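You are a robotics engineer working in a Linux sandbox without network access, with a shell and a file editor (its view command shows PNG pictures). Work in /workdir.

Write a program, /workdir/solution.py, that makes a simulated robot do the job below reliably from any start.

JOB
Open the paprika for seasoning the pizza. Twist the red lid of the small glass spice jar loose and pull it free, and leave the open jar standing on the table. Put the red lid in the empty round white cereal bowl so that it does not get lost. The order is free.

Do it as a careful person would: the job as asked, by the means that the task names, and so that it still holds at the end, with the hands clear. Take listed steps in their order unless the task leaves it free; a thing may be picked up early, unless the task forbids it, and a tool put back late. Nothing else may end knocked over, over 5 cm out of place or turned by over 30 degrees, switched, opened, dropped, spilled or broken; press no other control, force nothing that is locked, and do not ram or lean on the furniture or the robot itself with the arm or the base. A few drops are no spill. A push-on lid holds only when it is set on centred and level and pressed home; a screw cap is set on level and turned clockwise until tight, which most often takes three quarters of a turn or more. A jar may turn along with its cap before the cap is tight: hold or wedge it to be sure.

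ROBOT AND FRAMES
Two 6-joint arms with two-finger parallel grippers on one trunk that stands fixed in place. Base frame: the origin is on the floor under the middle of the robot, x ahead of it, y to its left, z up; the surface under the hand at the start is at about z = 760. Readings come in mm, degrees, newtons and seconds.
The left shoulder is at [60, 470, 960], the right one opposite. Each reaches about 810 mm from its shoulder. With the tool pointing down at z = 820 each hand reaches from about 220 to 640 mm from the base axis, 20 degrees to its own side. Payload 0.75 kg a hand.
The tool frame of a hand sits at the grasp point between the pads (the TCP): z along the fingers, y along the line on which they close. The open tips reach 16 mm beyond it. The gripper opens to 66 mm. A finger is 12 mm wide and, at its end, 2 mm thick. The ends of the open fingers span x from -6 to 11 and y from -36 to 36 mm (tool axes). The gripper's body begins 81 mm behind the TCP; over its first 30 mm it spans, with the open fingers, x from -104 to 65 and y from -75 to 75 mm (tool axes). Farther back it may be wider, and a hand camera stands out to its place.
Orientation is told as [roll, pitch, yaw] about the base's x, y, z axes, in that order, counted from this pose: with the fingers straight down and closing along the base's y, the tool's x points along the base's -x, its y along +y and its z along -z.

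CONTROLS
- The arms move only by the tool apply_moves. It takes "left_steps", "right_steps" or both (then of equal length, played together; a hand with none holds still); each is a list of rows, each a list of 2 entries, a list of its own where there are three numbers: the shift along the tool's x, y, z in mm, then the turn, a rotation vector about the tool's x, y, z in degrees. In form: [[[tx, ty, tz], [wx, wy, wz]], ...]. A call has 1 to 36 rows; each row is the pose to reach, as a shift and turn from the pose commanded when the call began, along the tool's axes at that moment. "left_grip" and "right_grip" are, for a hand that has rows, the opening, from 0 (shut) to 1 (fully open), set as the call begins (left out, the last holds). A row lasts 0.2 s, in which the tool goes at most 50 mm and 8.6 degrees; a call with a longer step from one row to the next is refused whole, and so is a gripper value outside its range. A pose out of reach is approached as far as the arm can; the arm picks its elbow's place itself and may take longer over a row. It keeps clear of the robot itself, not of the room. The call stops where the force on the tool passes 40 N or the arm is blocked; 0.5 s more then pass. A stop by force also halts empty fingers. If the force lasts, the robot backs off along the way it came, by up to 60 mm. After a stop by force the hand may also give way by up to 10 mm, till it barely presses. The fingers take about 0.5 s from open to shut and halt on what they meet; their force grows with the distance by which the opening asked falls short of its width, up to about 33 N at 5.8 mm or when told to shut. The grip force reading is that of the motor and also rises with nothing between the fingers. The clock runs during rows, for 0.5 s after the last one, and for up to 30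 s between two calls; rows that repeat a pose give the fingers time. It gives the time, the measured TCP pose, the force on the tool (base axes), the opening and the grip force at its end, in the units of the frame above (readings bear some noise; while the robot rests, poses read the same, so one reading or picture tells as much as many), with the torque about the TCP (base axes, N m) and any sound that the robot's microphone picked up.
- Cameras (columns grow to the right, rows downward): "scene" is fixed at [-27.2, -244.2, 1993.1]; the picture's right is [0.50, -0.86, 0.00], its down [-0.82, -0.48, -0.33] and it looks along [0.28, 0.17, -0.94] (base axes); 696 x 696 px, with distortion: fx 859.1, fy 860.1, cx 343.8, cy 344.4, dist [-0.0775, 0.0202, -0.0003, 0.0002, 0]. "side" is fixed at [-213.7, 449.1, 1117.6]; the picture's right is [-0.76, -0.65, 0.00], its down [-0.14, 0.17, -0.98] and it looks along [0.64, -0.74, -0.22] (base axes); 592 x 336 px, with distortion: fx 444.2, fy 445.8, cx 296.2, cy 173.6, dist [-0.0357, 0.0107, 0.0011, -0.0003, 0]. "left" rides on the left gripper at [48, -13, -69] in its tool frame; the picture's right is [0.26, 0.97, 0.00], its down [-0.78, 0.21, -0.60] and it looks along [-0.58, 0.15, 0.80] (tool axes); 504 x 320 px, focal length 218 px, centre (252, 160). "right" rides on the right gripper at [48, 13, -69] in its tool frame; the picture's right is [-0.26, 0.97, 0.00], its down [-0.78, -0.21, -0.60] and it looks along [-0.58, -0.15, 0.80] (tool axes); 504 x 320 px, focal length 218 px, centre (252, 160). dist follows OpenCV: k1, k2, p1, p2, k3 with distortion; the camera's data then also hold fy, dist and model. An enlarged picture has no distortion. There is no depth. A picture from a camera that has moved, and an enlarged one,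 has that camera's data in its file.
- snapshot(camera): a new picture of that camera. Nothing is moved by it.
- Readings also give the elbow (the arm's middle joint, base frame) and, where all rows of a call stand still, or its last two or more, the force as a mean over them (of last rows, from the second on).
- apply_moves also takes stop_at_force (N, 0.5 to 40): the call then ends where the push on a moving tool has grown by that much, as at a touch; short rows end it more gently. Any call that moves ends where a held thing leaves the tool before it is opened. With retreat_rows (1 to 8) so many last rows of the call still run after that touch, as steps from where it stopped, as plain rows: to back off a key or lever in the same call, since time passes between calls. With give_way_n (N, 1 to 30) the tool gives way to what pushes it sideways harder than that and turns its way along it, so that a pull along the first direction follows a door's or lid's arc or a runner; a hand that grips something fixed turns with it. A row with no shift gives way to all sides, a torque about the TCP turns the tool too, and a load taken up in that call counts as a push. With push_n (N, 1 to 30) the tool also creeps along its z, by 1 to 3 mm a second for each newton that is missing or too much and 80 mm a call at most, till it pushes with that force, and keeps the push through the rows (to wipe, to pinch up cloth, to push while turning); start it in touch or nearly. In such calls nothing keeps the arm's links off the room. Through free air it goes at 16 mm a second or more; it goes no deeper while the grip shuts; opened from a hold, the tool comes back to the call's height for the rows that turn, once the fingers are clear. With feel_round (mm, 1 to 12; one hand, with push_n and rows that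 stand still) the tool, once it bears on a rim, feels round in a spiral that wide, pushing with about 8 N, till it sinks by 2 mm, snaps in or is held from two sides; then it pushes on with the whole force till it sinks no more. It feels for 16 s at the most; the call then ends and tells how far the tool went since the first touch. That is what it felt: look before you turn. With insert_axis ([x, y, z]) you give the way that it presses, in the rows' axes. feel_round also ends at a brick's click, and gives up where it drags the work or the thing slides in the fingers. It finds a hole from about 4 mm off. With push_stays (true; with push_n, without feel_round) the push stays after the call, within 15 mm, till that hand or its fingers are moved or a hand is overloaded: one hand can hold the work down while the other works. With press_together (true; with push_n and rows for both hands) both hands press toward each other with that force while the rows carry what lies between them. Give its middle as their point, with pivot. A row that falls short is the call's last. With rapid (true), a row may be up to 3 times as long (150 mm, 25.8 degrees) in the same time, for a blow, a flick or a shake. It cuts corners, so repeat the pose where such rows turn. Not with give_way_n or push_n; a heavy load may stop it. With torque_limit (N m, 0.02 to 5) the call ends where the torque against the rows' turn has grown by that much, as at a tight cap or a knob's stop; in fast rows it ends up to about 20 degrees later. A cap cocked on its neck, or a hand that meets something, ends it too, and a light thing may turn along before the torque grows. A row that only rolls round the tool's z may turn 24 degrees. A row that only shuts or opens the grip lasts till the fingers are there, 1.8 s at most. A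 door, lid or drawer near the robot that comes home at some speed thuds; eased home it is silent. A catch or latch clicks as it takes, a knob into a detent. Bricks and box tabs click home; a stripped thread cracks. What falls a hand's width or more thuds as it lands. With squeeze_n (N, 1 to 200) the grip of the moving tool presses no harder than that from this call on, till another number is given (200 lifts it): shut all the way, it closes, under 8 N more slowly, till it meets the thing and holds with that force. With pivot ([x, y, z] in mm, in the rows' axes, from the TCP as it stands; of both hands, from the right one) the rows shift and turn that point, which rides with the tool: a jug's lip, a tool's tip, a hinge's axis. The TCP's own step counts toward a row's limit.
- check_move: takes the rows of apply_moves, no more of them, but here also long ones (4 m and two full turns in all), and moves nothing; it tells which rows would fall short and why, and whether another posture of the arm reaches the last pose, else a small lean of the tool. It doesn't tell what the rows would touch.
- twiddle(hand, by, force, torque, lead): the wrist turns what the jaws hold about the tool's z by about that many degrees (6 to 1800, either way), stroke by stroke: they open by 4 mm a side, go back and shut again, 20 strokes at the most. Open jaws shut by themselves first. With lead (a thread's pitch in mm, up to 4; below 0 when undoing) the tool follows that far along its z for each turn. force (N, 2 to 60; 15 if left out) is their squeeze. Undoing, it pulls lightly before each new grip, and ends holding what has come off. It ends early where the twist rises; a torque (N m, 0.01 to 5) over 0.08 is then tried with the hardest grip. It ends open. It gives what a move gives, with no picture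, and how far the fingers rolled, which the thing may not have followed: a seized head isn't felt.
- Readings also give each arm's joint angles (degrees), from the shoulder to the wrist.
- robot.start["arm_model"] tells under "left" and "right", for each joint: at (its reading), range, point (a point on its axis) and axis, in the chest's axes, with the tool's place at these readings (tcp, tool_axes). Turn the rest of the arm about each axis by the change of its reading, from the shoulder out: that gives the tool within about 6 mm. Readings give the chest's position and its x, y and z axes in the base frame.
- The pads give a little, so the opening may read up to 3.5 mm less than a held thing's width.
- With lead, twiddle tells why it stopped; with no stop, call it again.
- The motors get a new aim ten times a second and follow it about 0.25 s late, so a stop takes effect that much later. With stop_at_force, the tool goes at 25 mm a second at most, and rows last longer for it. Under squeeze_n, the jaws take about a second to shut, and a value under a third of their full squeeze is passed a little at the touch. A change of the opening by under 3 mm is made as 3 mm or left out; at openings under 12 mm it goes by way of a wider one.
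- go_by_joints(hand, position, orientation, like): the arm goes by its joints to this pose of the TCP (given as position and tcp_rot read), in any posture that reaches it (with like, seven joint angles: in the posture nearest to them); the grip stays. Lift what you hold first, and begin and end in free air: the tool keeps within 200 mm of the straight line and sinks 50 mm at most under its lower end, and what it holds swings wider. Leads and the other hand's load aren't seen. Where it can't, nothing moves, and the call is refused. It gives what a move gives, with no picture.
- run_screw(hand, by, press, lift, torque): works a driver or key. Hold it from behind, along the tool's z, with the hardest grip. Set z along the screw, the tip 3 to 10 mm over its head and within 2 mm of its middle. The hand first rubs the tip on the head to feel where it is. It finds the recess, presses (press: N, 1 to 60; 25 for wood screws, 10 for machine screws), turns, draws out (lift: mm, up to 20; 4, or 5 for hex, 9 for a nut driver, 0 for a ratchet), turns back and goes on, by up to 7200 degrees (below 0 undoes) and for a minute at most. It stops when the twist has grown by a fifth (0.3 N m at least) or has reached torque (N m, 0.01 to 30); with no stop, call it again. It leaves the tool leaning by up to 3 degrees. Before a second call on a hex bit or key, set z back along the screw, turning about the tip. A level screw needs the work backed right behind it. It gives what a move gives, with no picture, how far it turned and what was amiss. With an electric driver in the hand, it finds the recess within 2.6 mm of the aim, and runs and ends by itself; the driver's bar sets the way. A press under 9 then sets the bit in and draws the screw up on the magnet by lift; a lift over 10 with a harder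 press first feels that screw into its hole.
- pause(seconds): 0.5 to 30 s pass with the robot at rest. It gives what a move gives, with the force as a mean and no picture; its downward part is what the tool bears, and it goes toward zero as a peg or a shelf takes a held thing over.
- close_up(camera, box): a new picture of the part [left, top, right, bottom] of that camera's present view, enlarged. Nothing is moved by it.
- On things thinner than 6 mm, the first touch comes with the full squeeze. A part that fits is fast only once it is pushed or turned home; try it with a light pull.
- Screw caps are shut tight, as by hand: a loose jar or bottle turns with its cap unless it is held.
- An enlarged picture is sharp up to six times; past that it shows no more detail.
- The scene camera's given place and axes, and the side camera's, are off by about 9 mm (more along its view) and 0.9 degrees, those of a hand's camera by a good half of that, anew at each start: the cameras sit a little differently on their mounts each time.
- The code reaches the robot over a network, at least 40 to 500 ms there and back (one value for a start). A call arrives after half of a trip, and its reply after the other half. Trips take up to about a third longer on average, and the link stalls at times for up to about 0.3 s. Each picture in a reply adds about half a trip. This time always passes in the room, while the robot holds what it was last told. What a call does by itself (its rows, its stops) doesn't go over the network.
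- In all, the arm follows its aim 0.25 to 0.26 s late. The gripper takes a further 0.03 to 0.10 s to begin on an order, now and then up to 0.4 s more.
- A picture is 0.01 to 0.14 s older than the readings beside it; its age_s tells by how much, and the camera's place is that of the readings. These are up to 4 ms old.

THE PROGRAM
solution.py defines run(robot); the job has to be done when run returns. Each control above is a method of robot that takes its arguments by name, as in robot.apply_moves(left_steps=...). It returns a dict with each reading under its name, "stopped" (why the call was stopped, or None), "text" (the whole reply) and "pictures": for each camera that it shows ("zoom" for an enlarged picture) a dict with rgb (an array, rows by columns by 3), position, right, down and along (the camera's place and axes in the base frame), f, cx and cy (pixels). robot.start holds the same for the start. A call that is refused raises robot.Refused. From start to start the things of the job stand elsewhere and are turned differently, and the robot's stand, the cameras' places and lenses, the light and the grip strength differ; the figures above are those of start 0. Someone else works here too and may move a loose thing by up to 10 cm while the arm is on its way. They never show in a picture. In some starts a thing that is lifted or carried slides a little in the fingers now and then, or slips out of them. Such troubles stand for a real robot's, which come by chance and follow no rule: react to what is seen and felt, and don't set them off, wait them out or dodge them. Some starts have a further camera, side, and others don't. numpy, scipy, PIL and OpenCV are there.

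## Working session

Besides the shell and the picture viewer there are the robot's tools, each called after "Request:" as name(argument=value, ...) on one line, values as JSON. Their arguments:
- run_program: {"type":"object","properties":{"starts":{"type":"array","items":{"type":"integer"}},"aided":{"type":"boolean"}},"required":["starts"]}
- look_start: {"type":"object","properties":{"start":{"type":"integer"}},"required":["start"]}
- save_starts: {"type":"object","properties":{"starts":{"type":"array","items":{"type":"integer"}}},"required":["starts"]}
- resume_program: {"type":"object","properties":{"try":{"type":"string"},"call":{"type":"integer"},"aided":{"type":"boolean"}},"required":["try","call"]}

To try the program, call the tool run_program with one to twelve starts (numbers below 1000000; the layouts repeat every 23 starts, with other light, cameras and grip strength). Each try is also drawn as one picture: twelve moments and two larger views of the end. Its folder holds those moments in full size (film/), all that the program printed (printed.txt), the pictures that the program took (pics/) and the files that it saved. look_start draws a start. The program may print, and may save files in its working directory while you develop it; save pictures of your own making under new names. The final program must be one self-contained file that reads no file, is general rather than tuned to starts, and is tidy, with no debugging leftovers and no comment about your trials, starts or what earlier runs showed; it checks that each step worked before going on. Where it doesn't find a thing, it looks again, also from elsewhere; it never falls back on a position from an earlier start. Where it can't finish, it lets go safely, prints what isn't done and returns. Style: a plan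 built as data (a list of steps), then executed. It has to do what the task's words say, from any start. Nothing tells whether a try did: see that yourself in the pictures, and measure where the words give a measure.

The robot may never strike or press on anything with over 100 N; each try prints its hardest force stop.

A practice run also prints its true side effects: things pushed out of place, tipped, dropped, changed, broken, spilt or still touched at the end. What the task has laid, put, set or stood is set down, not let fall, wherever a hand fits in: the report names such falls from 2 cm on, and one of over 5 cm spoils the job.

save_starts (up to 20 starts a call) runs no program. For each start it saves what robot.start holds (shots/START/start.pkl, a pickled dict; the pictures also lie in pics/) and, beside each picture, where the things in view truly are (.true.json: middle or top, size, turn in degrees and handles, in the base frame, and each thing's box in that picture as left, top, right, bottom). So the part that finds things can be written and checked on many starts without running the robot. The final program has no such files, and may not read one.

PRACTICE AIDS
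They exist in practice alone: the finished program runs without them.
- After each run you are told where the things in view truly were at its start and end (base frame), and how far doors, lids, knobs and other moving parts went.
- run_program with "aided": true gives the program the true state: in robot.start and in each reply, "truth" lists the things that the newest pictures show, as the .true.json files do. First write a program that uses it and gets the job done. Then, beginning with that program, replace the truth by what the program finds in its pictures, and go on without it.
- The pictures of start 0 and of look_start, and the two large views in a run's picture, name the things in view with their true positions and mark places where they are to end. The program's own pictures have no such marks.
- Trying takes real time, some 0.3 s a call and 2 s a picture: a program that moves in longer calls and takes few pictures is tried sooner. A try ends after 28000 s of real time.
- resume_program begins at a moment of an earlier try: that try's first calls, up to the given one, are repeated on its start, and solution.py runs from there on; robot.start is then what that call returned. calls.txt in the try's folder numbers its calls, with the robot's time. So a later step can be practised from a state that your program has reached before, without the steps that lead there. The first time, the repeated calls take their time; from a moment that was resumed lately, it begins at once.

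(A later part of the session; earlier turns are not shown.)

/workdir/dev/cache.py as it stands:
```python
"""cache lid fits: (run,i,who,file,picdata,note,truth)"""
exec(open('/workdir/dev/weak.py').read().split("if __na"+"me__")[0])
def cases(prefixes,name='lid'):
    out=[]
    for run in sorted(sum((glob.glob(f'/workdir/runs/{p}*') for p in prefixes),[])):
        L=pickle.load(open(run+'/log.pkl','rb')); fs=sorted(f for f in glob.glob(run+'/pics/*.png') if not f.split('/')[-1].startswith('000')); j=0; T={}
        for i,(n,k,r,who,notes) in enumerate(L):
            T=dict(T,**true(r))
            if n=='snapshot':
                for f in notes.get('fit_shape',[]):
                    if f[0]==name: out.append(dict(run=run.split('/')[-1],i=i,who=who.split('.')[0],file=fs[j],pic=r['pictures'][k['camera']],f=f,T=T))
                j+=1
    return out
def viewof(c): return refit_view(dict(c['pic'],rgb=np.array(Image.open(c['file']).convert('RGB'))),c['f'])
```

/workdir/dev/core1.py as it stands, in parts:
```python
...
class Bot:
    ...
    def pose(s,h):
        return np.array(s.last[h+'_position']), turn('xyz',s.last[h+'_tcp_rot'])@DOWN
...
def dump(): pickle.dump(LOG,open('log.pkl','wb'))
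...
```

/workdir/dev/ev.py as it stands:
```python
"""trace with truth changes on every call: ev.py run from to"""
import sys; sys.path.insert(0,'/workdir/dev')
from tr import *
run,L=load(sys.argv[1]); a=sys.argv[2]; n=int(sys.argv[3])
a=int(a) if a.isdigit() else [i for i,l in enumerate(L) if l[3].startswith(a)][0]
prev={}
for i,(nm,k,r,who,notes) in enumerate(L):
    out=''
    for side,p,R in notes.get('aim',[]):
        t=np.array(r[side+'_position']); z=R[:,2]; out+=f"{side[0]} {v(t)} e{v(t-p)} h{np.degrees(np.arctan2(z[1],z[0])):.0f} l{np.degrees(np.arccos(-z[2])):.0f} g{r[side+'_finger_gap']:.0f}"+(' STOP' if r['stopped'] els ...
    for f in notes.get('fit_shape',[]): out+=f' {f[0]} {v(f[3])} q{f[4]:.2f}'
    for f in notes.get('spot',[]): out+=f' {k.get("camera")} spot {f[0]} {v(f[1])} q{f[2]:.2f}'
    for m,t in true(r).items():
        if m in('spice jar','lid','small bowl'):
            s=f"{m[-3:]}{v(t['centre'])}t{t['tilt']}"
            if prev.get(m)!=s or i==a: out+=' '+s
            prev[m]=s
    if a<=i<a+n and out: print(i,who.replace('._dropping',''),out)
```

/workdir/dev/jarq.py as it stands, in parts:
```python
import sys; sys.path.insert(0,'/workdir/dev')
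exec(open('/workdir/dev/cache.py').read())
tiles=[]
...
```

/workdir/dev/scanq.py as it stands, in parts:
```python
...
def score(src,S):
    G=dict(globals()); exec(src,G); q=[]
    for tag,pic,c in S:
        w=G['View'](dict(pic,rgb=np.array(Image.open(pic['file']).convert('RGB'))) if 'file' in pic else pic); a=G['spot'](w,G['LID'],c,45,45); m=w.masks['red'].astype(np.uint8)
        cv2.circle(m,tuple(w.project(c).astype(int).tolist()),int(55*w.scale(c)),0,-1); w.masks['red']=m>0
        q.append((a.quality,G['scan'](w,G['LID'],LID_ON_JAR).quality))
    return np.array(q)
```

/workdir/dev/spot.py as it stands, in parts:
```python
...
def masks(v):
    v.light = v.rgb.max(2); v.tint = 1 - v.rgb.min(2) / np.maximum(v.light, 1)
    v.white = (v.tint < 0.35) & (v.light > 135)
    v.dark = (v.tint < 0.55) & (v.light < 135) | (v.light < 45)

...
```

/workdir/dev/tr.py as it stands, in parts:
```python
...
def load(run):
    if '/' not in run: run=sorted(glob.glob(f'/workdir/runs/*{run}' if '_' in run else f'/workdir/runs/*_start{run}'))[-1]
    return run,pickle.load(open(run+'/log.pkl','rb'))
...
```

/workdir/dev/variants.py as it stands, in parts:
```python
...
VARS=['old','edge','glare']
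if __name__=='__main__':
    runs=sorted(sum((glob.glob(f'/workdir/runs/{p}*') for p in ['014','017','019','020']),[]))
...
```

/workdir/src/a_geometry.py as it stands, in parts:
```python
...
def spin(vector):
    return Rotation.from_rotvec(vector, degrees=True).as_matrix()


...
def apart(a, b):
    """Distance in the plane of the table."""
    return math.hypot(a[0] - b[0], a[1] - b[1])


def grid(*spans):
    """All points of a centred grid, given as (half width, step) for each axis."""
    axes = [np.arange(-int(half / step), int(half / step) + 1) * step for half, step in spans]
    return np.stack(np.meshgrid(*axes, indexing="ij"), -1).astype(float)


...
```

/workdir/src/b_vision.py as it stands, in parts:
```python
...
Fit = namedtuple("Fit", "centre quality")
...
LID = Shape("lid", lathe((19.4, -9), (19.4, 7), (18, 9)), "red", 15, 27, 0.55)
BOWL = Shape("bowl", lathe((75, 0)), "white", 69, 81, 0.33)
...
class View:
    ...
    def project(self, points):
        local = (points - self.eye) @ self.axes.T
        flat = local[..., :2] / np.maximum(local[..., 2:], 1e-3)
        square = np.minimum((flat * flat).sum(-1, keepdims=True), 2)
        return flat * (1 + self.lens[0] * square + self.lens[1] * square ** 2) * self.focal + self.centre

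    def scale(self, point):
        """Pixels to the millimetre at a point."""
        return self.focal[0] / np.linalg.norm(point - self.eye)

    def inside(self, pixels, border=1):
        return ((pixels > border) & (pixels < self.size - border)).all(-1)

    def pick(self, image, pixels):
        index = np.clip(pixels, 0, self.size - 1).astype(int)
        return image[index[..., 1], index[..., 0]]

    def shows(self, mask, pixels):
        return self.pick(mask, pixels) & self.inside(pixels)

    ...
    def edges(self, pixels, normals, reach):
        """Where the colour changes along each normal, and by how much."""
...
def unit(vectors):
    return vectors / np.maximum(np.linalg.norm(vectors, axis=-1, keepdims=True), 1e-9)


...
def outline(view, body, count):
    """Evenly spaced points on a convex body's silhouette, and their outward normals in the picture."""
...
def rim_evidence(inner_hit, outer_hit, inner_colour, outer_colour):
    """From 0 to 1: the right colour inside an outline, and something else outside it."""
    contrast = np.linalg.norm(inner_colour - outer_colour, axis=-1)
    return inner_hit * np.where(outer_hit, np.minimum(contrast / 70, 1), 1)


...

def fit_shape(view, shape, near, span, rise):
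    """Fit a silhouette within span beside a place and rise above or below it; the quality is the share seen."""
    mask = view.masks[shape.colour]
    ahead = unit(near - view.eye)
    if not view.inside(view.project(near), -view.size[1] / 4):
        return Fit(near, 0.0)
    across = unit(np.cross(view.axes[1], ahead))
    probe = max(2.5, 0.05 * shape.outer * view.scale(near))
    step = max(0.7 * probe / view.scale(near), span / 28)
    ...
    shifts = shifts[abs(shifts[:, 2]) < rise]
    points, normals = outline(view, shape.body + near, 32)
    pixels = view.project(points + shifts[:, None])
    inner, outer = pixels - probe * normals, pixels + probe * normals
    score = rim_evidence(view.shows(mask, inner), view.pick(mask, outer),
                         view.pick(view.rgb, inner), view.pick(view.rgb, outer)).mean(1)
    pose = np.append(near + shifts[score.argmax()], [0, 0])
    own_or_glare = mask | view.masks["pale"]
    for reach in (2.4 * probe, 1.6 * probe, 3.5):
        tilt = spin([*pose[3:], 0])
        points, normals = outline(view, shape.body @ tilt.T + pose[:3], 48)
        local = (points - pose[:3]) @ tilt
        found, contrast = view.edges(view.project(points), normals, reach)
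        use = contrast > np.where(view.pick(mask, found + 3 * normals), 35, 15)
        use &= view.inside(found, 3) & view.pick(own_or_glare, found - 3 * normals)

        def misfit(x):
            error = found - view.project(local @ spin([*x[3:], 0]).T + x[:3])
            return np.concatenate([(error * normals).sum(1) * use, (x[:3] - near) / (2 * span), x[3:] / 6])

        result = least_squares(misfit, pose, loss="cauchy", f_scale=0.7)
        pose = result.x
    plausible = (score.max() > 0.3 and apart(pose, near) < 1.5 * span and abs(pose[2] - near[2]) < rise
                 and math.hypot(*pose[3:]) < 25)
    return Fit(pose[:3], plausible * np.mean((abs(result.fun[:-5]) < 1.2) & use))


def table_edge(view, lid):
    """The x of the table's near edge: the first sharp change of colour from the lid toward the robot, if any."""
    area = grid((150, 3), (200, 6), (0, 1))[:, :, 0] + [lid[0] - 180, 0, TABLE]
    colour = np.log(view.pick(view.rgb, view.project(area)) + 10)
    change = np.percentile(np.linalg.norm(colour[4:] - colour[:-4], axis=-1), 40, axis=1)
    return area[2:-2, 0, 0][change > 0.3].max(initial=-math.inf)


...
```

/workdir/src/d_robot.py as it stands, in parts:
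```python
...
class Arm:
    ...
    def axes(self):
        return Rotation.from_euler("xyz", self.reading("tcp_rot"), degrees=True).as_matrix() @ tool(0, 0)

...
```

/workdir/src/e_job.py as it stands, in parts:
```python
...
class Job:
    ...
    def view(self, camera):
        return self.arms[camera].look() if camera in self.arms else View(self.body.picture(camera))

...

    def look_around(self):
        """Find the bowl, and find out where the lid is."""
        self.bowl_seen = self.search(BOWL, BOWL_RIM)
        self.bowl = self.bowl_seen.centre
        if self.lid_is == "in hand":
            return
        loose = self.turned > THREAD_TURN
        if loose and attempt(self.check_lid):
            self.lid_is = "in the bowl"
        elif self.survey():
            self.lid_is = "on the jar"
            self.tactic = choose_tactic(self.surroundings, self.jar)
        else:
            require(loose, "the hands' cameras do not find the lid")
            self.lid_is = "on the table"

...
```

```bash
cd /workdir && cat > dev/t9.py <<'E'
exec(open('/workdir/dev/cache.py').read())
src=open('/workdir/src/b_vision.py').read()
s=src[src.index('def fit_shape'):src.index('def table_edge')].replace("    return Fit(pose[:3], plausible","    print('   score',score.max().round(2),'start',(near+shifts[score.argmax()]).round(),'pose',pose.round(),'q',np.mean((abs(result.fun[:-5]) < 1.2) & use).round(2),'step',round(step,1),round(depth_step,1),len(shifts))\n    return Fit(pose[:3], plausible")
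exec(s)
for pre,idx in (('017_start103',21),('021_start190',18),('022_start164',21),('020_start136',18)):
    for c in cases([pre]):
        if c['i']==idx:
            vw=viewof(c); near=c['f'][1]
            for span,rise in ((60,30),(60,42),(70,48)):
                f=fit_shape(vw,LID,near,span,rise); print(pre,near.round(),span,rise,f.centre.round(),round(f.quality,2))
E
python3 dev/t9.py
```

```text
   score 1.0 start [444.  35. 848.] pose [447.  38. 847. -25.  -0.] q 0.88 step 2.5 20.0 9867
017_start103 [455.  38. 854.] 60 30 [447.  38. 847.] 0.0
   score 1.0 start [444.  35. 848.] pose [447.  38. 847. -25.  -0.] q 0.88 step 2.5 20.0 13293
017_start103 [455.  38. 854.] 60 42 [447.  38. 847.] 0.0
   score 1.0 start [444.  35. 848.] pose [447.  37. 846. -24.  -0.] q 0.92 step 2.5 23.3 17623
017_start103 [455.  38. 854.] 70 48 [447.  37. 846.] 0.92
   score 1.0 start [498. 126. 833.] pose [501. 125. 827.  -2.  28.] q 0.81 step 2.1 20.0 11177
021_start190 [496. 148. 854.] 60 30 [501. 125. 827.] 0.0
   score 1.0 start [498. 126. 833.] pose [501. 125. 827.  -2.  28.] q 0.81 step 2.1 20.0 15435
021_start190 [496. 148. 854.] 60 42 [501. 125. 827.] 0.0
   score 1.0 start [485. 127. 848.] pose [486. 129. 848.  -2.   0.] q 0.94 step 2.5 23.3 15095
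021_start190 [496. 148. 854.] 70 48 [486. 129. 848.] 0.94
   score 0.66 start [485. 120. 864.] pose [479. 126. 877. -33. -24.] q 0.88 step 2.4 20.0 10865
022_start164 [505. 116. 854.] 60 30 [479. 126. 877.] 0.0
   score 0.66 start [515.  97. 817.] pose [506. 106. 838.   4.   9.] q 0.85 step 2.4 20.0 14527
022_start164 [505. 116. 854.] 60 42 [506. 106. 838.] 0.85
   score 0.66 start [507. 103. 830.] pose [505. 106. 839.   4.   9.] q 0.85 step 2.5 23.3 17799
022_start164 [505. 116. 854.] 70 48 [505. 106. 839.] 0.85
   score 1.0 start [378.  81. 854.] pose [397.  85. 827.  -7.  13.] q 1.0 step 2.2 20.0 10409
020_start136 [376.  94. 854.] 60 30 [397.  85. 827.] 1.0
   score 1.0 start [378.  81. 854.] pose [397.  85. 827.  -7.  13.] q 1.0 step 2.2 20.0 14385
020_start136 [376.  94. 854.] 60 42 [397.  85. 827.] 1.0
   score 1.0 start [378.  82. 854.] pose [398.  85. 827.  -7.  13.] q 1.0 step 2.5 23.3 15089
020_start136 [376.  94. 854.] 70 48 [398.  85. 827.] 1.0
```

```bash
cd /workdir && nproc && cat > dev/t10.py <<'E'
exec(open('/workdir/dev/cache.py').read())
from multiprocessing import Pool
src=open('/workdir/src/b_vision.py').read()
s0=src[src.index('def fit_shape'):src.index('def table_edge')]
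s0=s0.replace("    return Fit(pose[:3], plausible","    global TILT; TILT=math.hypot(*pose[3:])\n    return Fit(pose[:3], plausible")
V={'old':s0}
def var(ws): return s0.replace("for reach in (2.4 * probe, 1.6 * probe, 3.5):",f"for reach, stiff in zip((2.4 * probe, 1.6 * probe, 3.5), {ws}):").replace("x[3:] / 6]","x[3:] * stiff]")
V['lock1']=var((5,1/6,1/6)); V['lock2']=var((5,5,1/6))
F={}
for k,s in V.items(): exec(s); F[k]=fit_shape
C=cases(['017','019','020','021','022'])
def one(j):
    c=C[j]; vw=viewof(c); near=c['f'][1]; span,rise=c['f'][2]
    if c['who']=='look_around': rise=42
    out={}
    for k,f in F.items():
        r=f(vw,LID,near,span,rise); out[k]=np.array([*r.centre,r.quality,TILT])
    return out
if __name__=='__main__':
    with Pool(4) as p: R=p.map(one,range(len(C)),8)
    pickle.dump((R,[(c['run'],c['i'],c['who'],c['f'][2]) for c in C]),open('/tmp/t10.pkl','wb'))
    print(len(C))
    for k in F:
        a=np.array([r[k] for r in R]); o=np.array([r['old'] for r in R]); d=np.linalg.norm((a-o)[:,:3],axis=1)
        print(k,'fail',(a[:,3]<=0.55).sum(),'q<.75',(a[:,3]<.75).sum(),'meanq',a[:,3].mean().round(4),'tilt',np.percentile(a[:,4],[50,90,99,100]).round(),'d',np.percentile(d,[50,90,99,100]).round(1))
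E
OMP_NUM_THREADS=1 timeout 560 python3 dev/t10.py
```

```text
2
854
old fail 4 q<.75 11 meanq 0.9103 tilt [ 3.  6. 15. 28.] d [0. 0. 0. 0.]
lock1 fail 3 q<.75 8 meanq 0.9111 tilt [ 3.  6. 11. 28.] d [ 0.1  0.7  6.8 33.8]
lock2 fail 3 q<.75 11 meanq 0.908 tilt [ 3.  5. 10. 26.] d [ 0.3  1.1 10.1 34.5]
```

```bash
cd /workdir && python3 - <<'E'
import pickle,numpy as np
np.set_printoptions(precision=2,suppress=True,linewidth=200)
R,M=pickle.load(open('/tmp/t10.pkl','rb'))
for r,m in zip(R,M):
    d=np.linalg.norm((r['old']-r['lock1'])[:3])
    if d>3 or min(r['old'][3],r['lock1'][3])<0.72 or r['lock1'][4]>14: print(m,'old',r['old'].round(1),'new',r['lock1'].round(1),round(d))
E
```

```text
('017_start103', 21, 'look_around', (60, 30)) old [446.6  37.6 847.3   0.   25.5] new [453.5  28.8 832.4   0.9  10.9] 19
('017_start103', 54, 'hold_jar', (75, 51.0)) old [502.4   4.3 852.6   0.8   6.5] new [499.6   7.5 853.4   0.9   5.7] 4
('017_start109', 59, 'hold_jar', (20, 18.0)) old [461.7  13.9 848.3   0.7   2. ] new [461.5  14.4 848.3   0.6   2. ] 1
('017_start110', 18, 'look_around', (60, 30)) old [431.8  65.  844.    0.9  12.7] new [427.1  65.3 851.7   0.9  20.7] 9
('017_start111', 68, 'unscrew', (55, 39.0)) old [370.5  22.9 846.5   0.7   2.1] new [370.5  22.8 846.5   0.7   1.8] 0
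('017_start112', 18, 'look_around', (60, 30)) old [361.6  98.3 839.4   0.8   0.9] new [378.5 101.7 814.4   0.9  24.5] 30
('017_start113', 18, 'look_around', (60, 30)) old [399.9  86.5 822.3   0.9  19.5] new [402.9  86.9 817.6   0.9   8.8] 6
('017_start114', 9, 'look_around', (60, 30)) old [502.  186.5 862.9   0.9  12.1] new [498.4 180.8 866.2   0.8   6.6] 8
('017_start114', 12, 'look_around', (60, 30)) old [486.1 173.9 870.6   0.8   2.7] new [488.8 178.6 866.9   0.8   3.7] 7
('017_start114', 18, 'look_around', (60, 30)) old [490.4 179.5 859.1   0.7   9.6] new [488.9 179.  861.5   0.8   6.7] 3
('017_start98', 58, 'hold_jar', (75, 51.0)) old [493.8   4.3 861.7   0.9   6.7] new [490.6  21.8 864.4   0.9   2.3] 18
('017_start99', 21, 'look_around', (60, 30)) old [455.4 113.7 841.    0.7   2.8] new [454.7 114.3 842.1   0.7   2. ] 1
('019_start115', 18, 'look_around', (60, 30)) old [364.5  34.1 846.5   0.8  12.6] new [365.4  33.7 843.7   0.8   3.6] 3
('019_start115', 31, 'hold_jar', (75, 51.0)) old [370.1  34.2 858.6   0.9   5.2] new [368.2  39.9 859.5   1.    4. ] 6
('019_start120', 21, 'look_around', (60, 30)) old [342.    4.  828.6   0.9  21.4] new [342.3   3.7 828.3   0.9  20.8] 1
('019_start120', 31, 'hold_jar', (75, 51.0)) old [330.4  -1.8 843.2   0.8   9.8] new [335.8 -34.1 834.9   0.8   6.2] 34
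('020_start133', 18, 'look_around', (60, 30)) old [426.8  67.7 852.    0.9  24.6] new [425.9  67.8 853.7   0.   26.2] 2
('020_start134', 21, 'look_around', (60, 30)) old [394.2 112.4 844.6   1.   14.4] new [391.9 114.3 848.5   0.9   2.7] 5
('020_start136', 18, 'look_around', (60, 30)) old [397.4  85.3 827.4   1.   14.8] new [397.6  85.4 827.1   1.   14.3] 0
('020_start136', 24, 'look_around', (60, 30)) old [371.5  72.7 822.7   0.   27.4] new [374.5  88.  842.7   0.9   0.8] 25
('021_start151', 18, 'look_around', (60, 30)) old [427.9  91.8 851.9   0.8  14.9] new [431.4  91.9 844.6   0.8   3.3] 8
('021_start155', 55, 'hold_jar', (75, 51.0)) old [482.4 -37.2 838.    0.9   4. ] new [482.1 -32.6 839.1   0.9   2.9] 5
('021_start160', 12, 'look_around', (60, 30)) old [485.5 171.5 871.3   0.9   6.2] new [488.7 177.  867.8   0.8   4.8] 7
('021_start160', 63, 'hold_jar', (20, 18.0)) old [463.9  19.5 844.6   0.5   1.1] new [463.8  20.2 844.4   0.5   0.8] 1
('021_start160', 66, 'hold_jar', (30, 24.0)) old [462.   18.9 843.    0.8   3.1] new [461.7  21.3 843.1   0.7   3.5] 2
('021_start190', 18, 'look_around', (60, 30)) old [501.2 125.1 826.8   0.   28. ] new [501.4 125.  826.2   0.   27.6] 1
('022_start164', 99, 'hold_jar', (20, 18.0)) old [317.2  43.4 850.4   0.7   3.2] new [317.4  42.7 850.5   0.9   3.4] 1
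```

```bash
cd /workdir && python3 - <<'E'
s=open('dev/t10.py').read()
a=s.index("V['lock1']"); b=s.index("F={}")
s=s[:a]+'''def quad(w): return s0.replace("np.concatenate([(error * normals).sum(1) * use, (x[:3] - near) / (2 * span), x[3:] / 6])",f"np.concatenate([0.7*np.arctan((error * normals).sum(1) / 0.7) * use, (x[:3] - near) / (2 * span), x[3:] / {w}])").replace(', loss="cauchy", f_scale=0.7','').replace("abs(result.fun[:-5]) < 1.2","abs(result.fun[:-5]) < 0.73")
def tile(n,w): return s0.replace("x[3:] / 6]",f"np.tile(x[3:] / {w}, {n})]").replace("result.fun[:-5]","result.fun[:len(use)]")
V['atan6']=quad(6); V['tile']=tile(25,30)
'''+s[b:]
open('dev/t10.py','w').write(s)
E
OMP_NUM_THREADS=1 timeout 570 python3 dev/t10.py; python3 - <<'E'
import pickle,numpy as np
np.set_printoptions(precision=2,suppress=True,linewidth=200)
R,M=pickle.load(open('/tmp/t10.pkl','rb'))
for r,m in zip(R,M):
    d=max(np.linalg.norm((r['old']-r[k])[:3]) for k in r)
    if d>4 or min(r[k][3] for k in r)<0.7 or r['tile'][4]>14: print(m[0],m[1],m[2][:6],*(f"{k} {r[k][:3].round()} q{r[k][3]:.2f} t{r[k][4]:.0f}" for k in r))
E
```

```text
854
old fail 4 q<.75 11 meanq 0.9103 tilt [ 3.  6. 15. 28.] d [0. 0. 0. 0.]
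atan6 fail 2 q<.75 12 meanq 0.9081 tilt [ 2.  5.  7. 10.] d [ 0.2  1.2 10.1 26.4]
tile fail 1 q<.75 8 meanq 0.912 tilt [ 3.  5.  8. 23.] d [ 0.1  0.7  6.3 25.1]
017_start103 21 look_a old [447.  38. 847.] q0.00 t25 atan6 [453.  29. 833.] q0.79 t6 tile [455.  27. 829.] q0.85 t9
017_start109 59 hold_j old [462.  14. 848.] q0.67 t2 atan6 [463.  10. 848.] q0.79 t1 tile [462.  14. 848.] q0.67 t2
017_start111 21 look_a old [393. 113. 845.] q0.96 t15 atan6 [391. 114. 849.] q0.88 t1 tile [392. 114. 847.] q0.92 t4
017_start111 68 unscre old [370.  23. 847.] q0.73 t2 atan6 [370.  23. 847.] q0.67 t2 tile [370.  23. 847.] q0.73 t2
017_start112 18 look_a old [362.  98. 839.] q0.77 t1 atan6 [360.  98. 843.] q0.81 t2 tile [362.  98. 840.] q0.77 t1
017_start113 18 look_a old [400.  86. 822.] q0.94 t20 atan6 [403.  87. 817.] q0.92 t3 tile [403.  87. 817.] q0.88 t6
017_start114 9 look_a old [502. 187. 863.] q0.90 t12 atan6 [497. 179. 867.] q0.85 t4 tile [498. 180. 867.] q0.83 t5
017_start114 12 look_a old [486. 174. 871.] q0.83 t3 atan6 [490. 181. 865.] q0.83 t5 tile [485. 173. 872.] q0.79 t3
017_start114 18 look_a old [490. 180. 859.] q0.69 t10 atan6 [498. 183. 846.] q0.88 t3 tile [495. 182. 852.] q0.79 t6
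017_start98 18 look_a old [485. 130. 851.] q0.90 t9 atan6 [487. 130. 848.] q0.90 t3 tile [488. 130. 847.] q0.92 t2
019_start115 18 look_a old [364.  34. 847.] q0.83 t13 atan6 [366.  34. 843.] q0.83 t1 tile [366.  33. 843.] q0.83 t1
019_start116 35 hold_j old [353.  53. 859.] q0.75 t4 atan6 [355.  49. 858.] q0.77 t3 tile [353.  54. 859.] q0.75 t3
019_start120 21 look_a old [342.   4. 829.] q0.88 t21 atan6 [352. -11. 809.] q0.00 t10 tile [348.  -5. 816.] q0.79 t15
019_start120 31 hold_j old [330.  -2. 843.] q0.77 t10 atan6 [334. -21. 838.] q0.73 t7 tile [332. -13. 840.] q0.81 t8
020_start133 18 look_a old [427.  68. 852.] q0.92 t25 atan6 [433.  66. 842.] q0.88 t3 tile [433.  66. 842.] q0.85 t5
020_start134 21 look_a old [394. 112. 845.] q0.96 t14 atan6 [391. 114. 849.] q0.88 t1 tile [392. 114. 848.] q0.85 t4
020_start136 18 look_a old [397.  85. 827.] q1.00 t15 atan6 [401.  86. 821.] q0.96 t4 tile [400.  86. 822.] q1.00 t5
020_start136 24 look_a old [371.  73. 823.] q0.00 t27 atan6 [374.  88. 843.] q0.90 t1 tile [375.  88. 842.] q0.90 t1
021_start141 21 look_a old [504. 108. 840.] q0.88 t12 atan6 [509. 103. 833.] q0.85 t7 tile [507. 105. 836.] q0.88 t8
021_start151 18 look_a old [428.  92. 852.] q0.83 t15 atan6 [430.  92. 847.] q0.81 t4 tile [431.  92. 844.] q0.81 t1
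021_start155 55 hold_j old [482. -37. 838.] q0.92 t4 atan6 [482. -32. 839.] q0.92 t3 tile [482. -38. 838.] q0.92 t4
021_start160 12 look_a old [486. 172. 871.] q0.85 t6 atan6 [490. 179. 866.] q0.88 t4 tile [487. 174. 870.] q0.81 t4
021_start160 63 hold_j old [464.  19. 845.] q0.52 t1 atan6 [464.  20. 845.] q0.48 t1 tile [464.  20. 844.] q0.54 t1
021_start164 21 look_a old [504. 107. 840.] q0.85 t11 atan6 [510. 102. 832.] q0.77 t6 tile [507. 105. 836.] q0.83 t8
021_start190 18 look_a old [501. 125. 827.] q0.00 t28 atan6 [487. 128. 845.] q0.94 t2 tile [504. 125. 822.] q0.83 t23
022_start164 21 look_a old [506. 106. 838.] q0.85 t10 atan6 [510. 102. 832.] q0.79 t6 tile [508. 104. 835.] q0.81 t7
022_start164 99 hold_j old [317.  43. 850.] q0.71 t3 atan6 [317.  44. 850.] q0.67 t3 tile [317.  43. 850.] q0.71 t3
```

```bash
cd /workdir && cat > dev/t11.py <<'E'
exec(open('/workdir/dev/cache.py').read())
src=open('/workdir/src/b_vision.py').read()
s0=src[src.index('def fit_shape'):src.index('def table_edge')]
s0=s0.replace("    return Fit(pose[:3], plausible","    global DBG; DBG=(pose,found,use,result.fun[:48])\n    return Fit(pose[:3], plausible")
exec(s0)
tiles=[]
for pre,idx in (('017_start113',18),('019_start120',21),('020_start136',18),('017_start103',21),('021_start190',18),('020_start133',18),('017_start112',18),('020_start136',24)):
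    for c in cases([pre]):
        if c['i']==idx:
            vw=viewof(c); near=c['f'][1]; f=fit_shape(vw,LID,near,60,42); pose,found,use,res=DBG
            im=np.array(Image.open(c['file']).convert('RGB')); p=vw.project(pose[:3]); x0,y0=(p-40).astype(int); Z=4
            big=cv2.resize(cv2.copyMakeBorder(im,100,100,100,100,0)[y0+100:y0+180,x0+100:x0+180],None,fx=Z,fy=Z,interpolation=cv2.INTER_CUBIC)
            for q,u,r in zip(found,use,res): cv2.circle(big,tuple(((q-[x0,y0])*Z).astype(int).tolist()),2,(0,255,0) if u and abs(r)<1.2 else (0,0,255) if u else (0,0,0),-1)
            cv2.putText(big,f"{pre[-3:]} z{pose[2]:.0f} t{math.hypot(*pose[3:]):.0f} d{np.linalg.norm(pose[:3]-vw.eye):.0f}",(2,14),0,0.5,(255,255,0),1)
            tiles.append(big)
Image.fromarray(np.vstack([np.hstack(tiles[:4]),np.hstack(tiles[4:8])])).save('pics/weak.png')
E
python3 dev/t11.py
```

```text
(no output)
```

View /workdir/pics/weak.png

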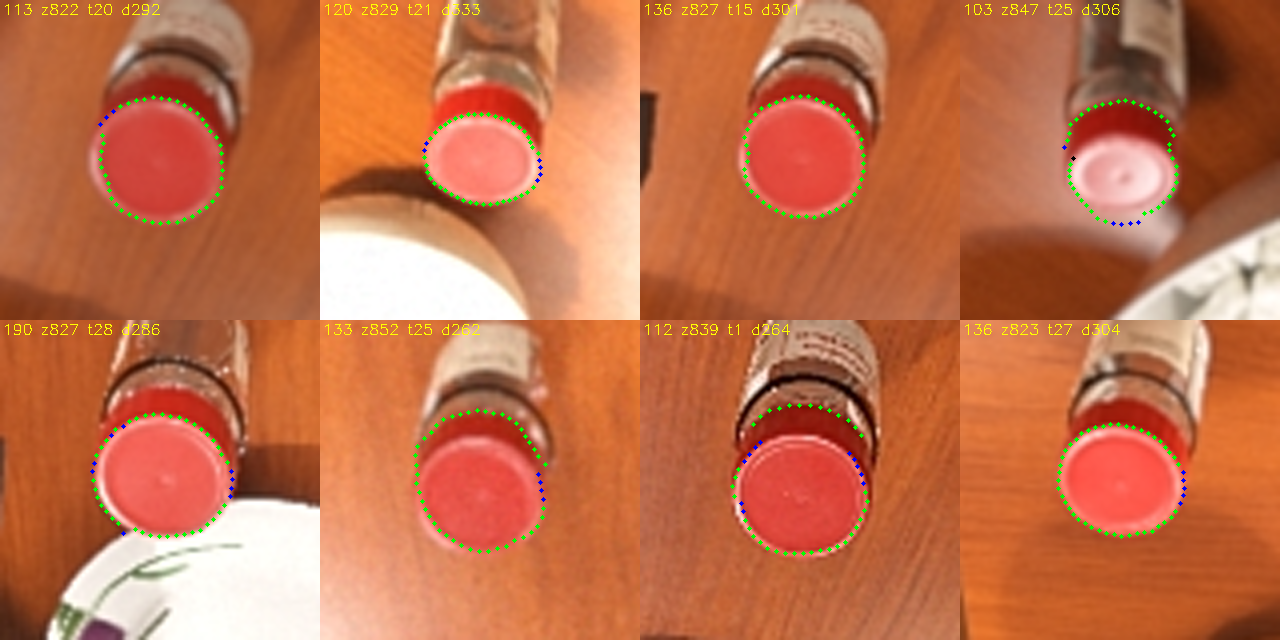

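```bash
cd /workdir && python3 - <<'E'
s=open('dev/t10.py').read()
a=s.index("def quad"); b=s.index("F={}")
s=s[:a]+'''def pen(s,w): return s.replace("""    score = rim_evidence(view.shows(mask, inner), view.pick(mask, outer),
                         view.pick(view.rgb, inner), view.pick(view.rgb, outer)).mean(1)""",f"""    beyond = view.pick(mask, outer)
    evidence = rim_evidence(view.shows(mask, inner), beyond, view.pick(view.rgb, inner), view.pick(view.rgb, outer))
    score = (evidence * (1 - {w} * beyond)).mean(1)""")
def tile(s,n,w): return s.replace("x[3:] / 6]",f"np.tile(x[3:] / {w}, {n})]").replace("result.fun[:-5]","result.fun[:len(use)]")
V['pen']=pen(s0,0.3); V['tile']=tile(pen(s0,0.3),25,30); assert V['pen']!=s0
'''+s[b:]
open('dev/t10.py','w').write(s)
E
OMP_NUM_THREADS=1 timeout 570 python3 dev/t10.py; python3 - <<'E'
import pickle,numpy as np
np.set_printoptions(precision=2,suppress=True,linewidth=200)
R,M=pickle.load(open('/tmp/t10.pkl','rb'))
for r,m in zip(R,M):
    d=max(np.linalg.norm((r['old']-r[k])[:3]) for k in r)
    if d>4 or min(r[k][3] for k in r)<0.7 or r['pen'][4]>14: print(m[0],m[1],m[2][:6],*(f"{k} {r[k][:3].round()} q{r[k][3]:.2f} t{r[k][4]:.0f}" for k in r))
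E
```

```text
854
old fail 4 q<.75 11 meanq 0.9103 tilt [ 3.  6. 15. 28.] d [0. 0. 0. 0.]
pen fail 1 q<.75 8 meanq 0.9136 tilt [ 3.  6. 12. 25.] d [ 0.   0.1  2.4 36.8]
tile fail 1 q<.75 9 meanq 0.9117 tilt [3. 5. 8. 9.] d [ 0.1  0.7 10.1 35.4]
017_start103 21 look_a old [447.  38. 847.] q0.00 t25 pen [446.  37. 847.] q0.73 t11 tile [454.  28. 832.] q0.81 t8
017_start109 59 hold_j old [462.  14. 848.] q0.67 t2 pen [462.  14. 848.] q0.67 t2 tile [462.  14. 848.] q0.67 t2
017_start111 21 look_a old [393. 113. 845.] q0.96 t15 pen [393. 113. 845.] q0.96 t15 tile [392. 114. 847.] q0.92 t4
017_start113 18 look_a old [400.  86. 822.] q0.94 t20 pen [379.  83. 853.] q0.94 t1 tile [382.  84. 847.] q0.79 t3
017_start114 9 look_a old [502. 187. 863.] q0.90 t12 pen [502. 187. 863.] q0.90 t12 tile [498. 180. 867.] q0.83 t5
017_start114 18 look_a old [490. 180. 859.] q0.69 t10 pen [498. 183. 846.] q0.92 t5 tile [499. 183. 845.] q0.88 t3
019_start115 18 look_a old [364.  34. 847.] q0.83 t13 pen [364.  34. 847.] q0.83 t13 tile [366.  33. 843.] q0.83 t1
019_start120 21 look_a old [342.   4. 829.] q0.88 t21 pen [327.  26. 851.] q0.92 t1 tile [327.  26. 852.] q0.94 t0
019_start120 31 hold_j old [330.  -2. 843.] q0.77 t10 pen [335. -27. 837.] q0.79 t7 tile [335. -32. 835.] q0.77 t6
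019_start126 21 look_a old [451.  33. 839.] q0.85 t5 pen [451.  34. 839.] q0.94 t15 tile [450.  33. 839.] q0.85 t6
020_start133 18 look_a old [427.  68. 852.] q0.92 t25 pen [427.  68. 852.] q0.92 t25 tile [433.  66. 842.] q0.85 t5
020_start134 21 look_a old [394. 112. 845.] q0.96 t14 pen [394. 112. 845.] q0.96 t14 tile [392. 114. 848.] q0.85 t4
020_start136 18 look_a old [397.  85. 827.] q1.00 t15 pen [397.  85. 827.] q1.00 t15 tile [400.  86. 822.] q1.00 t5
020_start136 24 look_a old [371.  73. 823.] q0.00 t27 pen [375.  88. 842.] q0.90 t0 tile [375.  88. 842.] q0.90 t0
021_start141 21 look_a old [504. 108. 840.] q0.88 t12 pen [504. 108. 840.] q0.88 t12 tile [507. 105. 836.] q0.88 t8
021_start151 18 look_a old [428.  92. 852.] q0.83 t15 pen [428.  92. 852.] q0.83 t15 tile [431.  92. 844.] q0.81 t1
021_start160 63 hold_j old [464.  19. 845.] q0.52 t1 pen [461.  37. 843.] q0.46 t6 tile [461.  37. 842.] q0.46 t6
021_start164 21 look_a old [504. 107. 840.] q0.85 t11 pen [504. 107. 840.] q0.85 t11 tile [507. 105. 836.] q0.83 t8
021_start190 18 look_a old [501. 125. 827.] q0.00 t28 pen [487. 129. 846.] q0.96 t6 tile [487. 128. 845.] q0.94 t4
```

```bash
cd /workdir && python3 dev/ev.py 019_start120 28 12 | cut -c1-140; python3 - <<'E'
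import pickle,numpy as np
R,M=pickle.load(open('/tmp/t10.pkl','rb'))
# agreement of successive stations
for k in ('old','pen','tile'):
    ds={}
    for a,b,ma,mb in zip(R,R[1:],M,M[1:]):
        if ma[0]==mb[0] and ma[2]==mb[2] and ma[2]!='look_around' and mb[3][0]<ma[3][0] and a[k][3]>.55 and b[k][3]>.55: ds.setdefault(ma[2],[]).append(np.linalg.norm((a[k]-b['old'])[:3]))
    print(k,{w:np.percentile(d,[50,90,100]).round(1).tolist() for w,d in ds.items()})
    z=np.array([r[k][2] for r,m in zip(R,M) if m[2]=='look_around' and r[k][3]>.55])-854; print('   survey z',np.percentile(z,[0,1,5,50,95,99,100]).round())
E
```

```text
28 hold_jar.travel.by_joints l (326,142,964) e(-2,1,-4) h-90 l65 g66
29 hold_jar.close_in l (328,141,908) e(-1,1,-0) h-90 l65 g66
31 hold_jar.close_in.sight.look  lid (330,-2,843) q0.77
32 hold_jar.close_in l (326,58,859) e(-4,5,-4) h-90 l65 g66
34 hold_jar.close_in.sight.look  lid (326,24,855) q0.92
35 hold_jar.check_unmoved.view  scene spot lid (333,33,854) q1.00
36 hold_jar.check_unmoved.view  scene spot bowl (396,-117,828) q1.00
37 hold_jar.take.reach l (328,40,827) e(-2,4,-5) h-90 l65 g66
38 hold_jar.take.reach l (326,29,806) e(-3,5,-4) h-90 l65 g66
39 hold_jar.take.grip l (326,29,806) e(-2,4,-4) h-90 l65 g41
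old {'hold_jar': [4.5, 10.9, 28.6], 'unscrew': [1.8, 3.6, 4.2], 'fetch_jar': [4.0, 6.1, 9.7]}
   survey z [-32. -22. -16.  -7.   3.  15.  17.]
pen {'hold_jar': [4.5, 12.0, 55.0], 'unscrew': [1.8, 3.6, 4.2], 'fetch_jar': [3.9, 6.1, 9.7]}
   survey z [-27. -19. -16.  -7.   3.  15.  17.]
tile {'hold_jar': [4.4, 11.8, 59.9], 'unscrew': [1.7, 3.6, 4.1], 'fetch_jar': [4.0, 6.1, 9.3]}
   survey z [-32. -20. -16.  -7.   3.  14.  18.]
```

```bash
cd /workdir && cat > dev/t12.py <<'E'
exec(open('/workdir/dev/cache.py').read())
R,M=pickle.load(open('/tmp/t10.pkl','rb'))
bad=[]
for a,b,ma,mb in zip(R,R[1:],M,M[1:]):
    if ma[0]==mb[0] and ma[2]==mb[2]=='hold_jar' and mb[3][0]<ma[3][0]:
        e=[np.linalg.norm((a[k]-b['old'])[:3]) for k in a]
        if max(e)>12: print(ma,np.round(e),(a['old']-b['old'])[:3].round()); bad.append((max(e),ma[0],ma[1]))
bad=sorted(bad)[::-1][:8]
src=open('/workdir/src/b_vision.py').read()
s0=src[src.index('def fit_shape'):src.index('def table_edge')]
s0=s0.replace("    return Fit(pose[:3], plausible","    global DBG; DBG=(pose,found,use,result.fun[:48])\n    return Fit(pose[:3], plausible")
exec(s0)
tiles=[]
for _,pre,idx in bad:
    for c in cases([pre]):
        if c['i']==idx and c['run']==pre:
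            vw=viewof(c); near=c['f'][1]; f=fit_shape(vw,LID,near,*c['f'][2]); pose,found,use,res=DBG
            im=np.array(Image.open(c['file']).convert('RGB')); p=vw.project(pose[:3]); x0,y0=(p-40).astype(int); Z=4
            big=cv2.resize(cv2.copyMakeBorder(im,100,100,100,100,0)[y0+100:y0+180,x0+100:x0+180],None,fx=Z,fy=Z,interpolation=cv2.INTER_CUBIC)
            for q,u,r in zip(found,use,res): cv2.circle(big,tuple(((q-[x0,y0])*Z).astype(int).tolist()),2,(0,255,0) if u and abs(r)<1.2 else (0,0,255) if u else (0,0,0),-1)
            cv2.putText(big,f"{pre[-3:]} z{pose[2]:.0f} t{math.hypot(*pose[3:]):.0f} d{np.linalg.norm(pose[:3]-vw.eye):.0f}",(2,14),0,0.5,(255,255,0),1)
            tiles.append(big)
while len(tiles)<8: tiles.append(tiles[0]*0)
Image.fromarray(np.vstack([np.hstack(tiles[:4]),np.hstack(tiles[4:8])])).save('pics/weak.png')
E
python3 dev/t12.py
```

```text
('017_start103', 54, 'hold_jar', (75, 51.0)) [17. 17. 18.] [15. -1. -9.]
('017_start98', 58, 'hold_jar', (75, 51.0)) [15. 15. 15.] [  8. -13.   0.]
('019_start120', 31, 'hold_jar', (75, 51.0)) [29. 55. 60.] [  4. -26. -11.]
('019_start126', 54, 'hold_jar', (75, 51.0)) [12. 12. 13.] [12. -1. -3.]
('021_start146', 32, 'hold_jar', (75, 51.0)) [10. 12. 12.] [ 8. -3. -5.]
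('021_start155', 55, 'hold_jar', (75, 51.0)) [15. 15. 15.] [ -2. -12.  -8.]
('021_start160', 60, 'hold_jar', (75, 51.0)) [13. 13. 13.] [  2.  -8. -10.]
```

View /workdir/pics/weak.png

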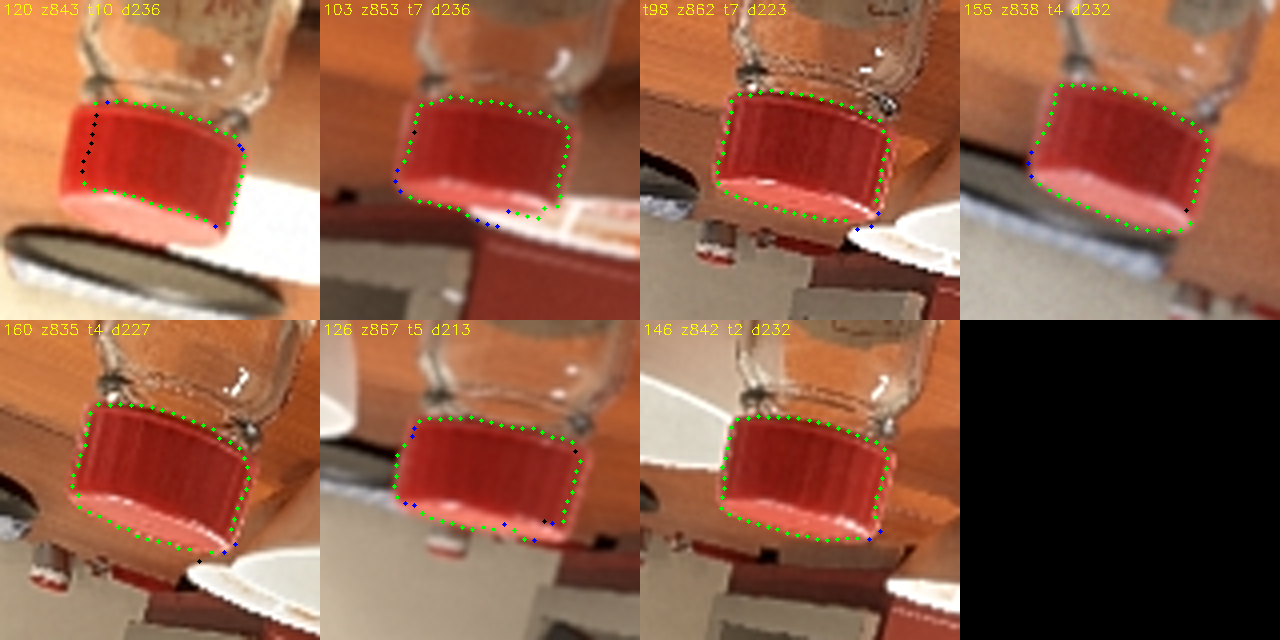

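```bash
cd /workdir && cat > dev/t13.py <<'E'
exec(open('/workdir/dev/cache.py').read())
c=[c for c in cases(['019_start120']) if c['i']==31][0]
vw=viewof(c); p=vw.project(c['f'][3]); x0,y0=(p-40).astype(int)
im=vw.rgb[y0:y0+80,x0:x0+80]; m=vw.masks['red'][y0:y0+80,x0:x0+80]; pa=vw.masks['pale'][y0:y0+80,x0:x0+80]
for y in range(22,66,2): print(''.join('#' if m[y,x] else 'p' if pa[y,x] else '.' for x in range(10,70)))
for name,(x,y) in dict(left=(19,35),left2=(22,35),mid=(40,38),top=(35,55),top2=(25,52),wood=(8,25),wood2=(70,20)).items():
    r,g,b=im[y,x]; print(name,im[y,x].round(),'hue',round((g-b)/(r-b),2),'tint',round(1-b/r,2))
E
python3 dev/t13.py
```

```text
.........................pppppp...............ppppppppppp...
...........pp...............ppppppp...........ppppppppppp...
............##########............................pppppp....
.........#######################....................pp......
........###############################.....................
........####################################................
.......########################################.............
.......###########################################..........
.......############################################.........
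......#############################################.........
......############################################.ppppppppp
......############################################pppppppppp
......############################################pppppppppp
......###########################################ppppppppppp
.......pppppppppppppp###########################pppppppppppp
.............ppppppppppppp######################pppppppppppp
...............pppppppppppppppppp##############ppppppppppppp
.................pppppppppppppppppppppp########ppppppppppppp
...................#.ppppppppppppppppppppppppppppppppppppppp
.............................ppppppppppppppppppppppppppppppp
.................................ppppppppppppppppppppppppppp
........................................pppppppppppppppppppp
left [217.  45.  29.] hue 0.08 tint 0.87
left2 [211.  42.  29.] hue 0.07 tint 0.86
mid [168.  40.  25.] hue 0.1 tint 0.85
top [254. 176. 152.] hue 0.23 tint 0.4
top2 [253. 169. 145.] hue 0.23 tint 0.43
wood [248. 161.  97.] hue 0.43 tint 0.61
wood2 [165.  99.  61.] hue 0.36 tint 0.63
```

```bash
cd /workdir && cat > dev/fit2.py <<'E'
def refine(view, shape, pose, span, probe):
    """Slide and tilt a silhouette onto the picture's edges: the pose, and the share of the outline on an edge."""
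    mask, near = view.masks[shape.colour], pose[:3]
    own_or_glare = mask | view.masks["pale"]
    for reach in (2.4 * probe, 1.6 * probe, 3.5):
        tilt = spin([*pose[3:], 0])
        points, normals = outline(view, shape.body @ tilt.T + pose[:3], 48)
        local = (points - pose[:3]) @ tilt
        found, contrast = view.edges(view.project(points), normals, reach)
        use = contrast > np.where(view.pick(mask, found + 3 * normals), 35, 15)
        use &= view.inside(found, 3) & view.pick(own_or_glare, found - 3 * normals)

        def misfit(x):
            error = found - view.project(local @ spin([*x[3:], 0]).T + x[:3])
            return np.concatenate([(error * normals).sum(1) * use, (x[:3] - near) / (2 * span), np.tile(x[3:] / (6*NT**.5), NT)])

        result = least_squares(misfit, pose, loss="cauchy", f_scale=0.7)
        pose = result.x
    on = (abs(result.fun[:48]) < 1.2) & use
    return pose, on.mean(), (on & ~view.pick(mask, found + 3 * normals)).mean()


def fit_new(view, shape, near, span, rise, pen=0.3, pale=0.6, layers=1, nt=1):
    global NT, TILT
    NT=nt; TILT=0
    mask = view.masks[shape.colour]
    ahead = unit(near - view.eye)
    if not view.inside(view.project(near), -view.size[1] / 4):
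        return Fit(near, 0.0)
    across = unit(np.cross(view.axes[1], ahead))
    probe = max(2.5, 0.05 * shape.outer * view.scale(near))
    step = max(0.7 * probe / view.scale(near), span / 28)
    depth_step = min(step * np.linalg.norm(near - view.eye) / shape.outer, span / 3)
    shifts = grid((span, step), (span, step), (1.4 * span, depth_step)).reshape(-1, 3)
    shifts = shifts @ [across, np.cross(ahead, across), ahead]
    shifts = shifts[abs(shifts[:, 2]) < rise]
    points, normals = outline(view, shape.body + near, 32)
    pixels = view.project(points + shifts[:, None])
    inner, outer = pixels - probe * normals, pixels + probe * normals
    own, beyond = view.shows(mask, inner), view.pick(mask, outer)
    ci, co = view.pick(view.rgb, inner), view.pick(view.rgb, outer)
    red = rim_evidence(own, beyond, ci, co)
    glare = rim_evidence(view.shows(view.masks["pale"], inner) & ~own, True, ci, co)
    score = ((red + pale * glare) * (1 - pen * beyond)).mean(1) * (red.mean(1) > 0.3)
    depth = shifts @ ahead
    fits = []
    for part in np.array_split(np.argsort(depth), layers):
        best = part[score[part].argmax()]
        if score[best] > 0.6 * score.max():
            pose, q, q2 = refine(view, shape, np.append(near + shifts[best], [0, 0]), span, probe)
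            ok = apart(pose, near) < 1.5 * span and abs(pose[2] - near[2]) < rise and math.hypot(*pose[3:]) < 25
            fits.append((ok * (q + q2), pose, ok * q))
    if not fits: return Fit(near, 0.0)
    _, pose, q = max(fits, key=lambda f: f[0]); TILT = math.hypot(*pose[3:])
    return Fit(pose[:3], q)
E
cat > dev/t14.py <<'E'
exec(open('/workdir/dev/cache.py').read())
from multiprocessing import Pool
from functools import partial
src=open('/workdir/src/b_vision.py').read()
s0=src[src.index('def fit_shape'):src.index('def table_edge')]
s0=s0.replace("    return Fit(pose[:3], plausible","    global TILT; TILT=math.hypot(*pose[3:])\n    return Fit(pose[:3], plausible")
exec(s0); exec(open('/workdir/dev/fit2.py').read())
F=eval(sys.argv[2]); SH={'lid':LID,'bowl':BOWL}[sys.argv[1]]
C=cases(['017','019','020','021','022'],SH.name)
def one(j):
    c=C[j]; vw=viewof(c); near=c['f'][1]; span,rise=c['f'][2]
    if c['who']=='look_around' and SH is LID: rise=42
    out={}
    for k,f in F.items():
        r=f(vw,SH,near,span,rise); out[k]=np.array([*r.centre,r.quality,TILT])
    return out
if __name__=='__main__':
    with Pool(2) as p: R=p.map(one,range(len(C)),8)
    M=[(c['run'],c['i'],c['who'],c['f'][2]) for c in C]
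    pickle.dump((R,M),open(f'/tmp/t14{SH.name}.pkl','wb')); E=SH.enough
    for k in F:
        a=np.array([r[k] for r in R]); o=np.array([r['old'] for r in R]); d=np.linalg.norm((a-o)[:,:3],axis=1)
        print(k,'fail',(a[:,3]<=E).sum(),'q<+.2',(a[:,3]<E+.2).sum(),'meanq',a[:,3].mean().round(4),'tilt',np.percentile(a[:,4],[50,90,99,100]).round(),'d',np.percentile(d,[50,90,99,100]).round(1))
        ds={}
        for a,b,ma,mb in zip(R,R[1:],M,M[1:]):
            if ma[0]==mb[0] and ma[2]==mb[2] and ma[2]!='look_around' and mb[3][0]<ma[3][0] and a[k][3]>E and b[k][3]>E: ds.setdefault(ma[2],[]).append(np.linalg.norm((a[k]-b[k])[:3]))
        print('  ',{w:np.percentile(d,[50,90,100]).round(1).tolist() for w,d in ds.items()})
        z=np.array([r[k][2] for r,m in zip(R,M) if m[2]=='look_around' and r[k][3]>E])-854
        if len(z): print('   survey z',np.percentile(z,[0,1,5,50,95,99,100]).round())
E
OMP_NUM_THREADS=1 timeout 570 python3 dev/t14.py lid "dict(old=fit_shape,pale=fit_new,multi=partial(fit_new,layers=3),multit=partial(fit_new,layers=3,nt=25))"
```

```text
old fail 4 q<+.2 11 meanq 0.9103 tilt [ 3.  6. 15. 28.] d [0. 0. 0. 0.]
   {'hold_jar': [4.5, 10.9, 28.6], 'unscrew': [1.8, 3.6, 4.2], 'fetch_jar': [4.0, 6.1, 9.7]}
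   survey z [-32. -22. -16.  -7.   3.  15.  17.]
pale fail 3 q<+.2 9 meanq 0.9113 tilt [ 3.  6. 14. 41.] d [ 0.   0.4 16.7 52.3]
   {'hold_jar': [4.5, 11.4, 55.5], 'unscrew': [1.8, 3.6, 4.2], 'fetch_jar': [4.0, 5.9, 9.7]}
   survey z [-24. -19. -15.  -7.   3.  16.  18.]
multi fail 0 q<+.2 6 meanq 0.9229 tilt [ 3.  6. 12. 24.] d [ 0.1  0.7 10.7 40.4]
   {'hold_jar': [4.8, 11.3, 22.6], 'unscrew': [1.8, 3.6, 4.1], 'fetch_jar': [3.9, 5.9, 9.7]}
   survey z [-27. -20. -15.  -7.   3.  14.  17.]
multit fail 0 q<+.2 5 meanq 0.9213 tilt [ 3.  5.  8. 12.] d [ 0.1  0.8 16.1 39. ]
   {'hold_jar': [4.6, 11.3, 17.1], 'unscrew': [1.7, 3.5, 4.1], 'fetch_jar': [4.0, 6.1, 9.3]}
   survey z [-33. -19. -15.  -7.   4.  15.  17.]
```

```bash
cd /workdir && OMP_NUM_THREADS=1 timeout 578 python3 dev/t14.py lid "dict(old=fit_shape,m3=partial(fit_new,layers=3,pen=0,pale=0,nt=25),m4=partial(fit_new,layers=4,pen=0,pale=0,nt=25),m4p=partial(fit_new,layers=4,pale=0,nt=25))"
```

```text
old fail 4 q<+.2 11 meanq 0.9103 tilt [ 3.  6. 15. 28.] d [0. 0. 0. 0.]
   {'hold_jar': [4.5, 10.9, 28.6], 'unscrew': [1.8, 3.6, 4.2], 'fetch_jar': [4.0, 6.1, 9.7]}
   survey z [-32. -22. -16.  -7.   3.  15.  17.]
m3 fail 1 q<+.2 5 meanq 0.9203 tilt [3. 5. 8. 9.] d [ 0.1  0.8  8.  34.6]
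   {'hold_jar': [4.5, 10.7, 16.7], 'unscrew': [1.7, 3.5, 4.1], 'fetch_jar': [4.0, 6.0, 9.3]}
   survey z [-33. -19. -16.  -7.   3.  15.  17.]
m4 fail 1 q<+.2 4 meanq 0.9233 tilt [3. 5. 8. 9.] d [ 0.1  0.9 10.7 34.7]
   {'hold_jar': [4.6, 10.6, 16.3], 'unscrew': [1.7, 3.5, 4.0], 'fetch_jar': [4.0, 6.1, 9.3]}
   survey z [-33. -20. -16.  -7.   3.  15.  17.]
m4p fail 1 q<+.2 4 meanq 0.9233 tilt [3. 5. 8. 9.] d [ 0.1  0.9 10.7 34.7]
   {'hold_jar': [4.5, 10.3, 16.5], 'unscrew': [1.8, 3.7, 4.0], 'fetch_jar': [4.0, 6.2, 9.3]}
   survey z [-33. -20. -16.  -7.   3.  15.  17.]
```

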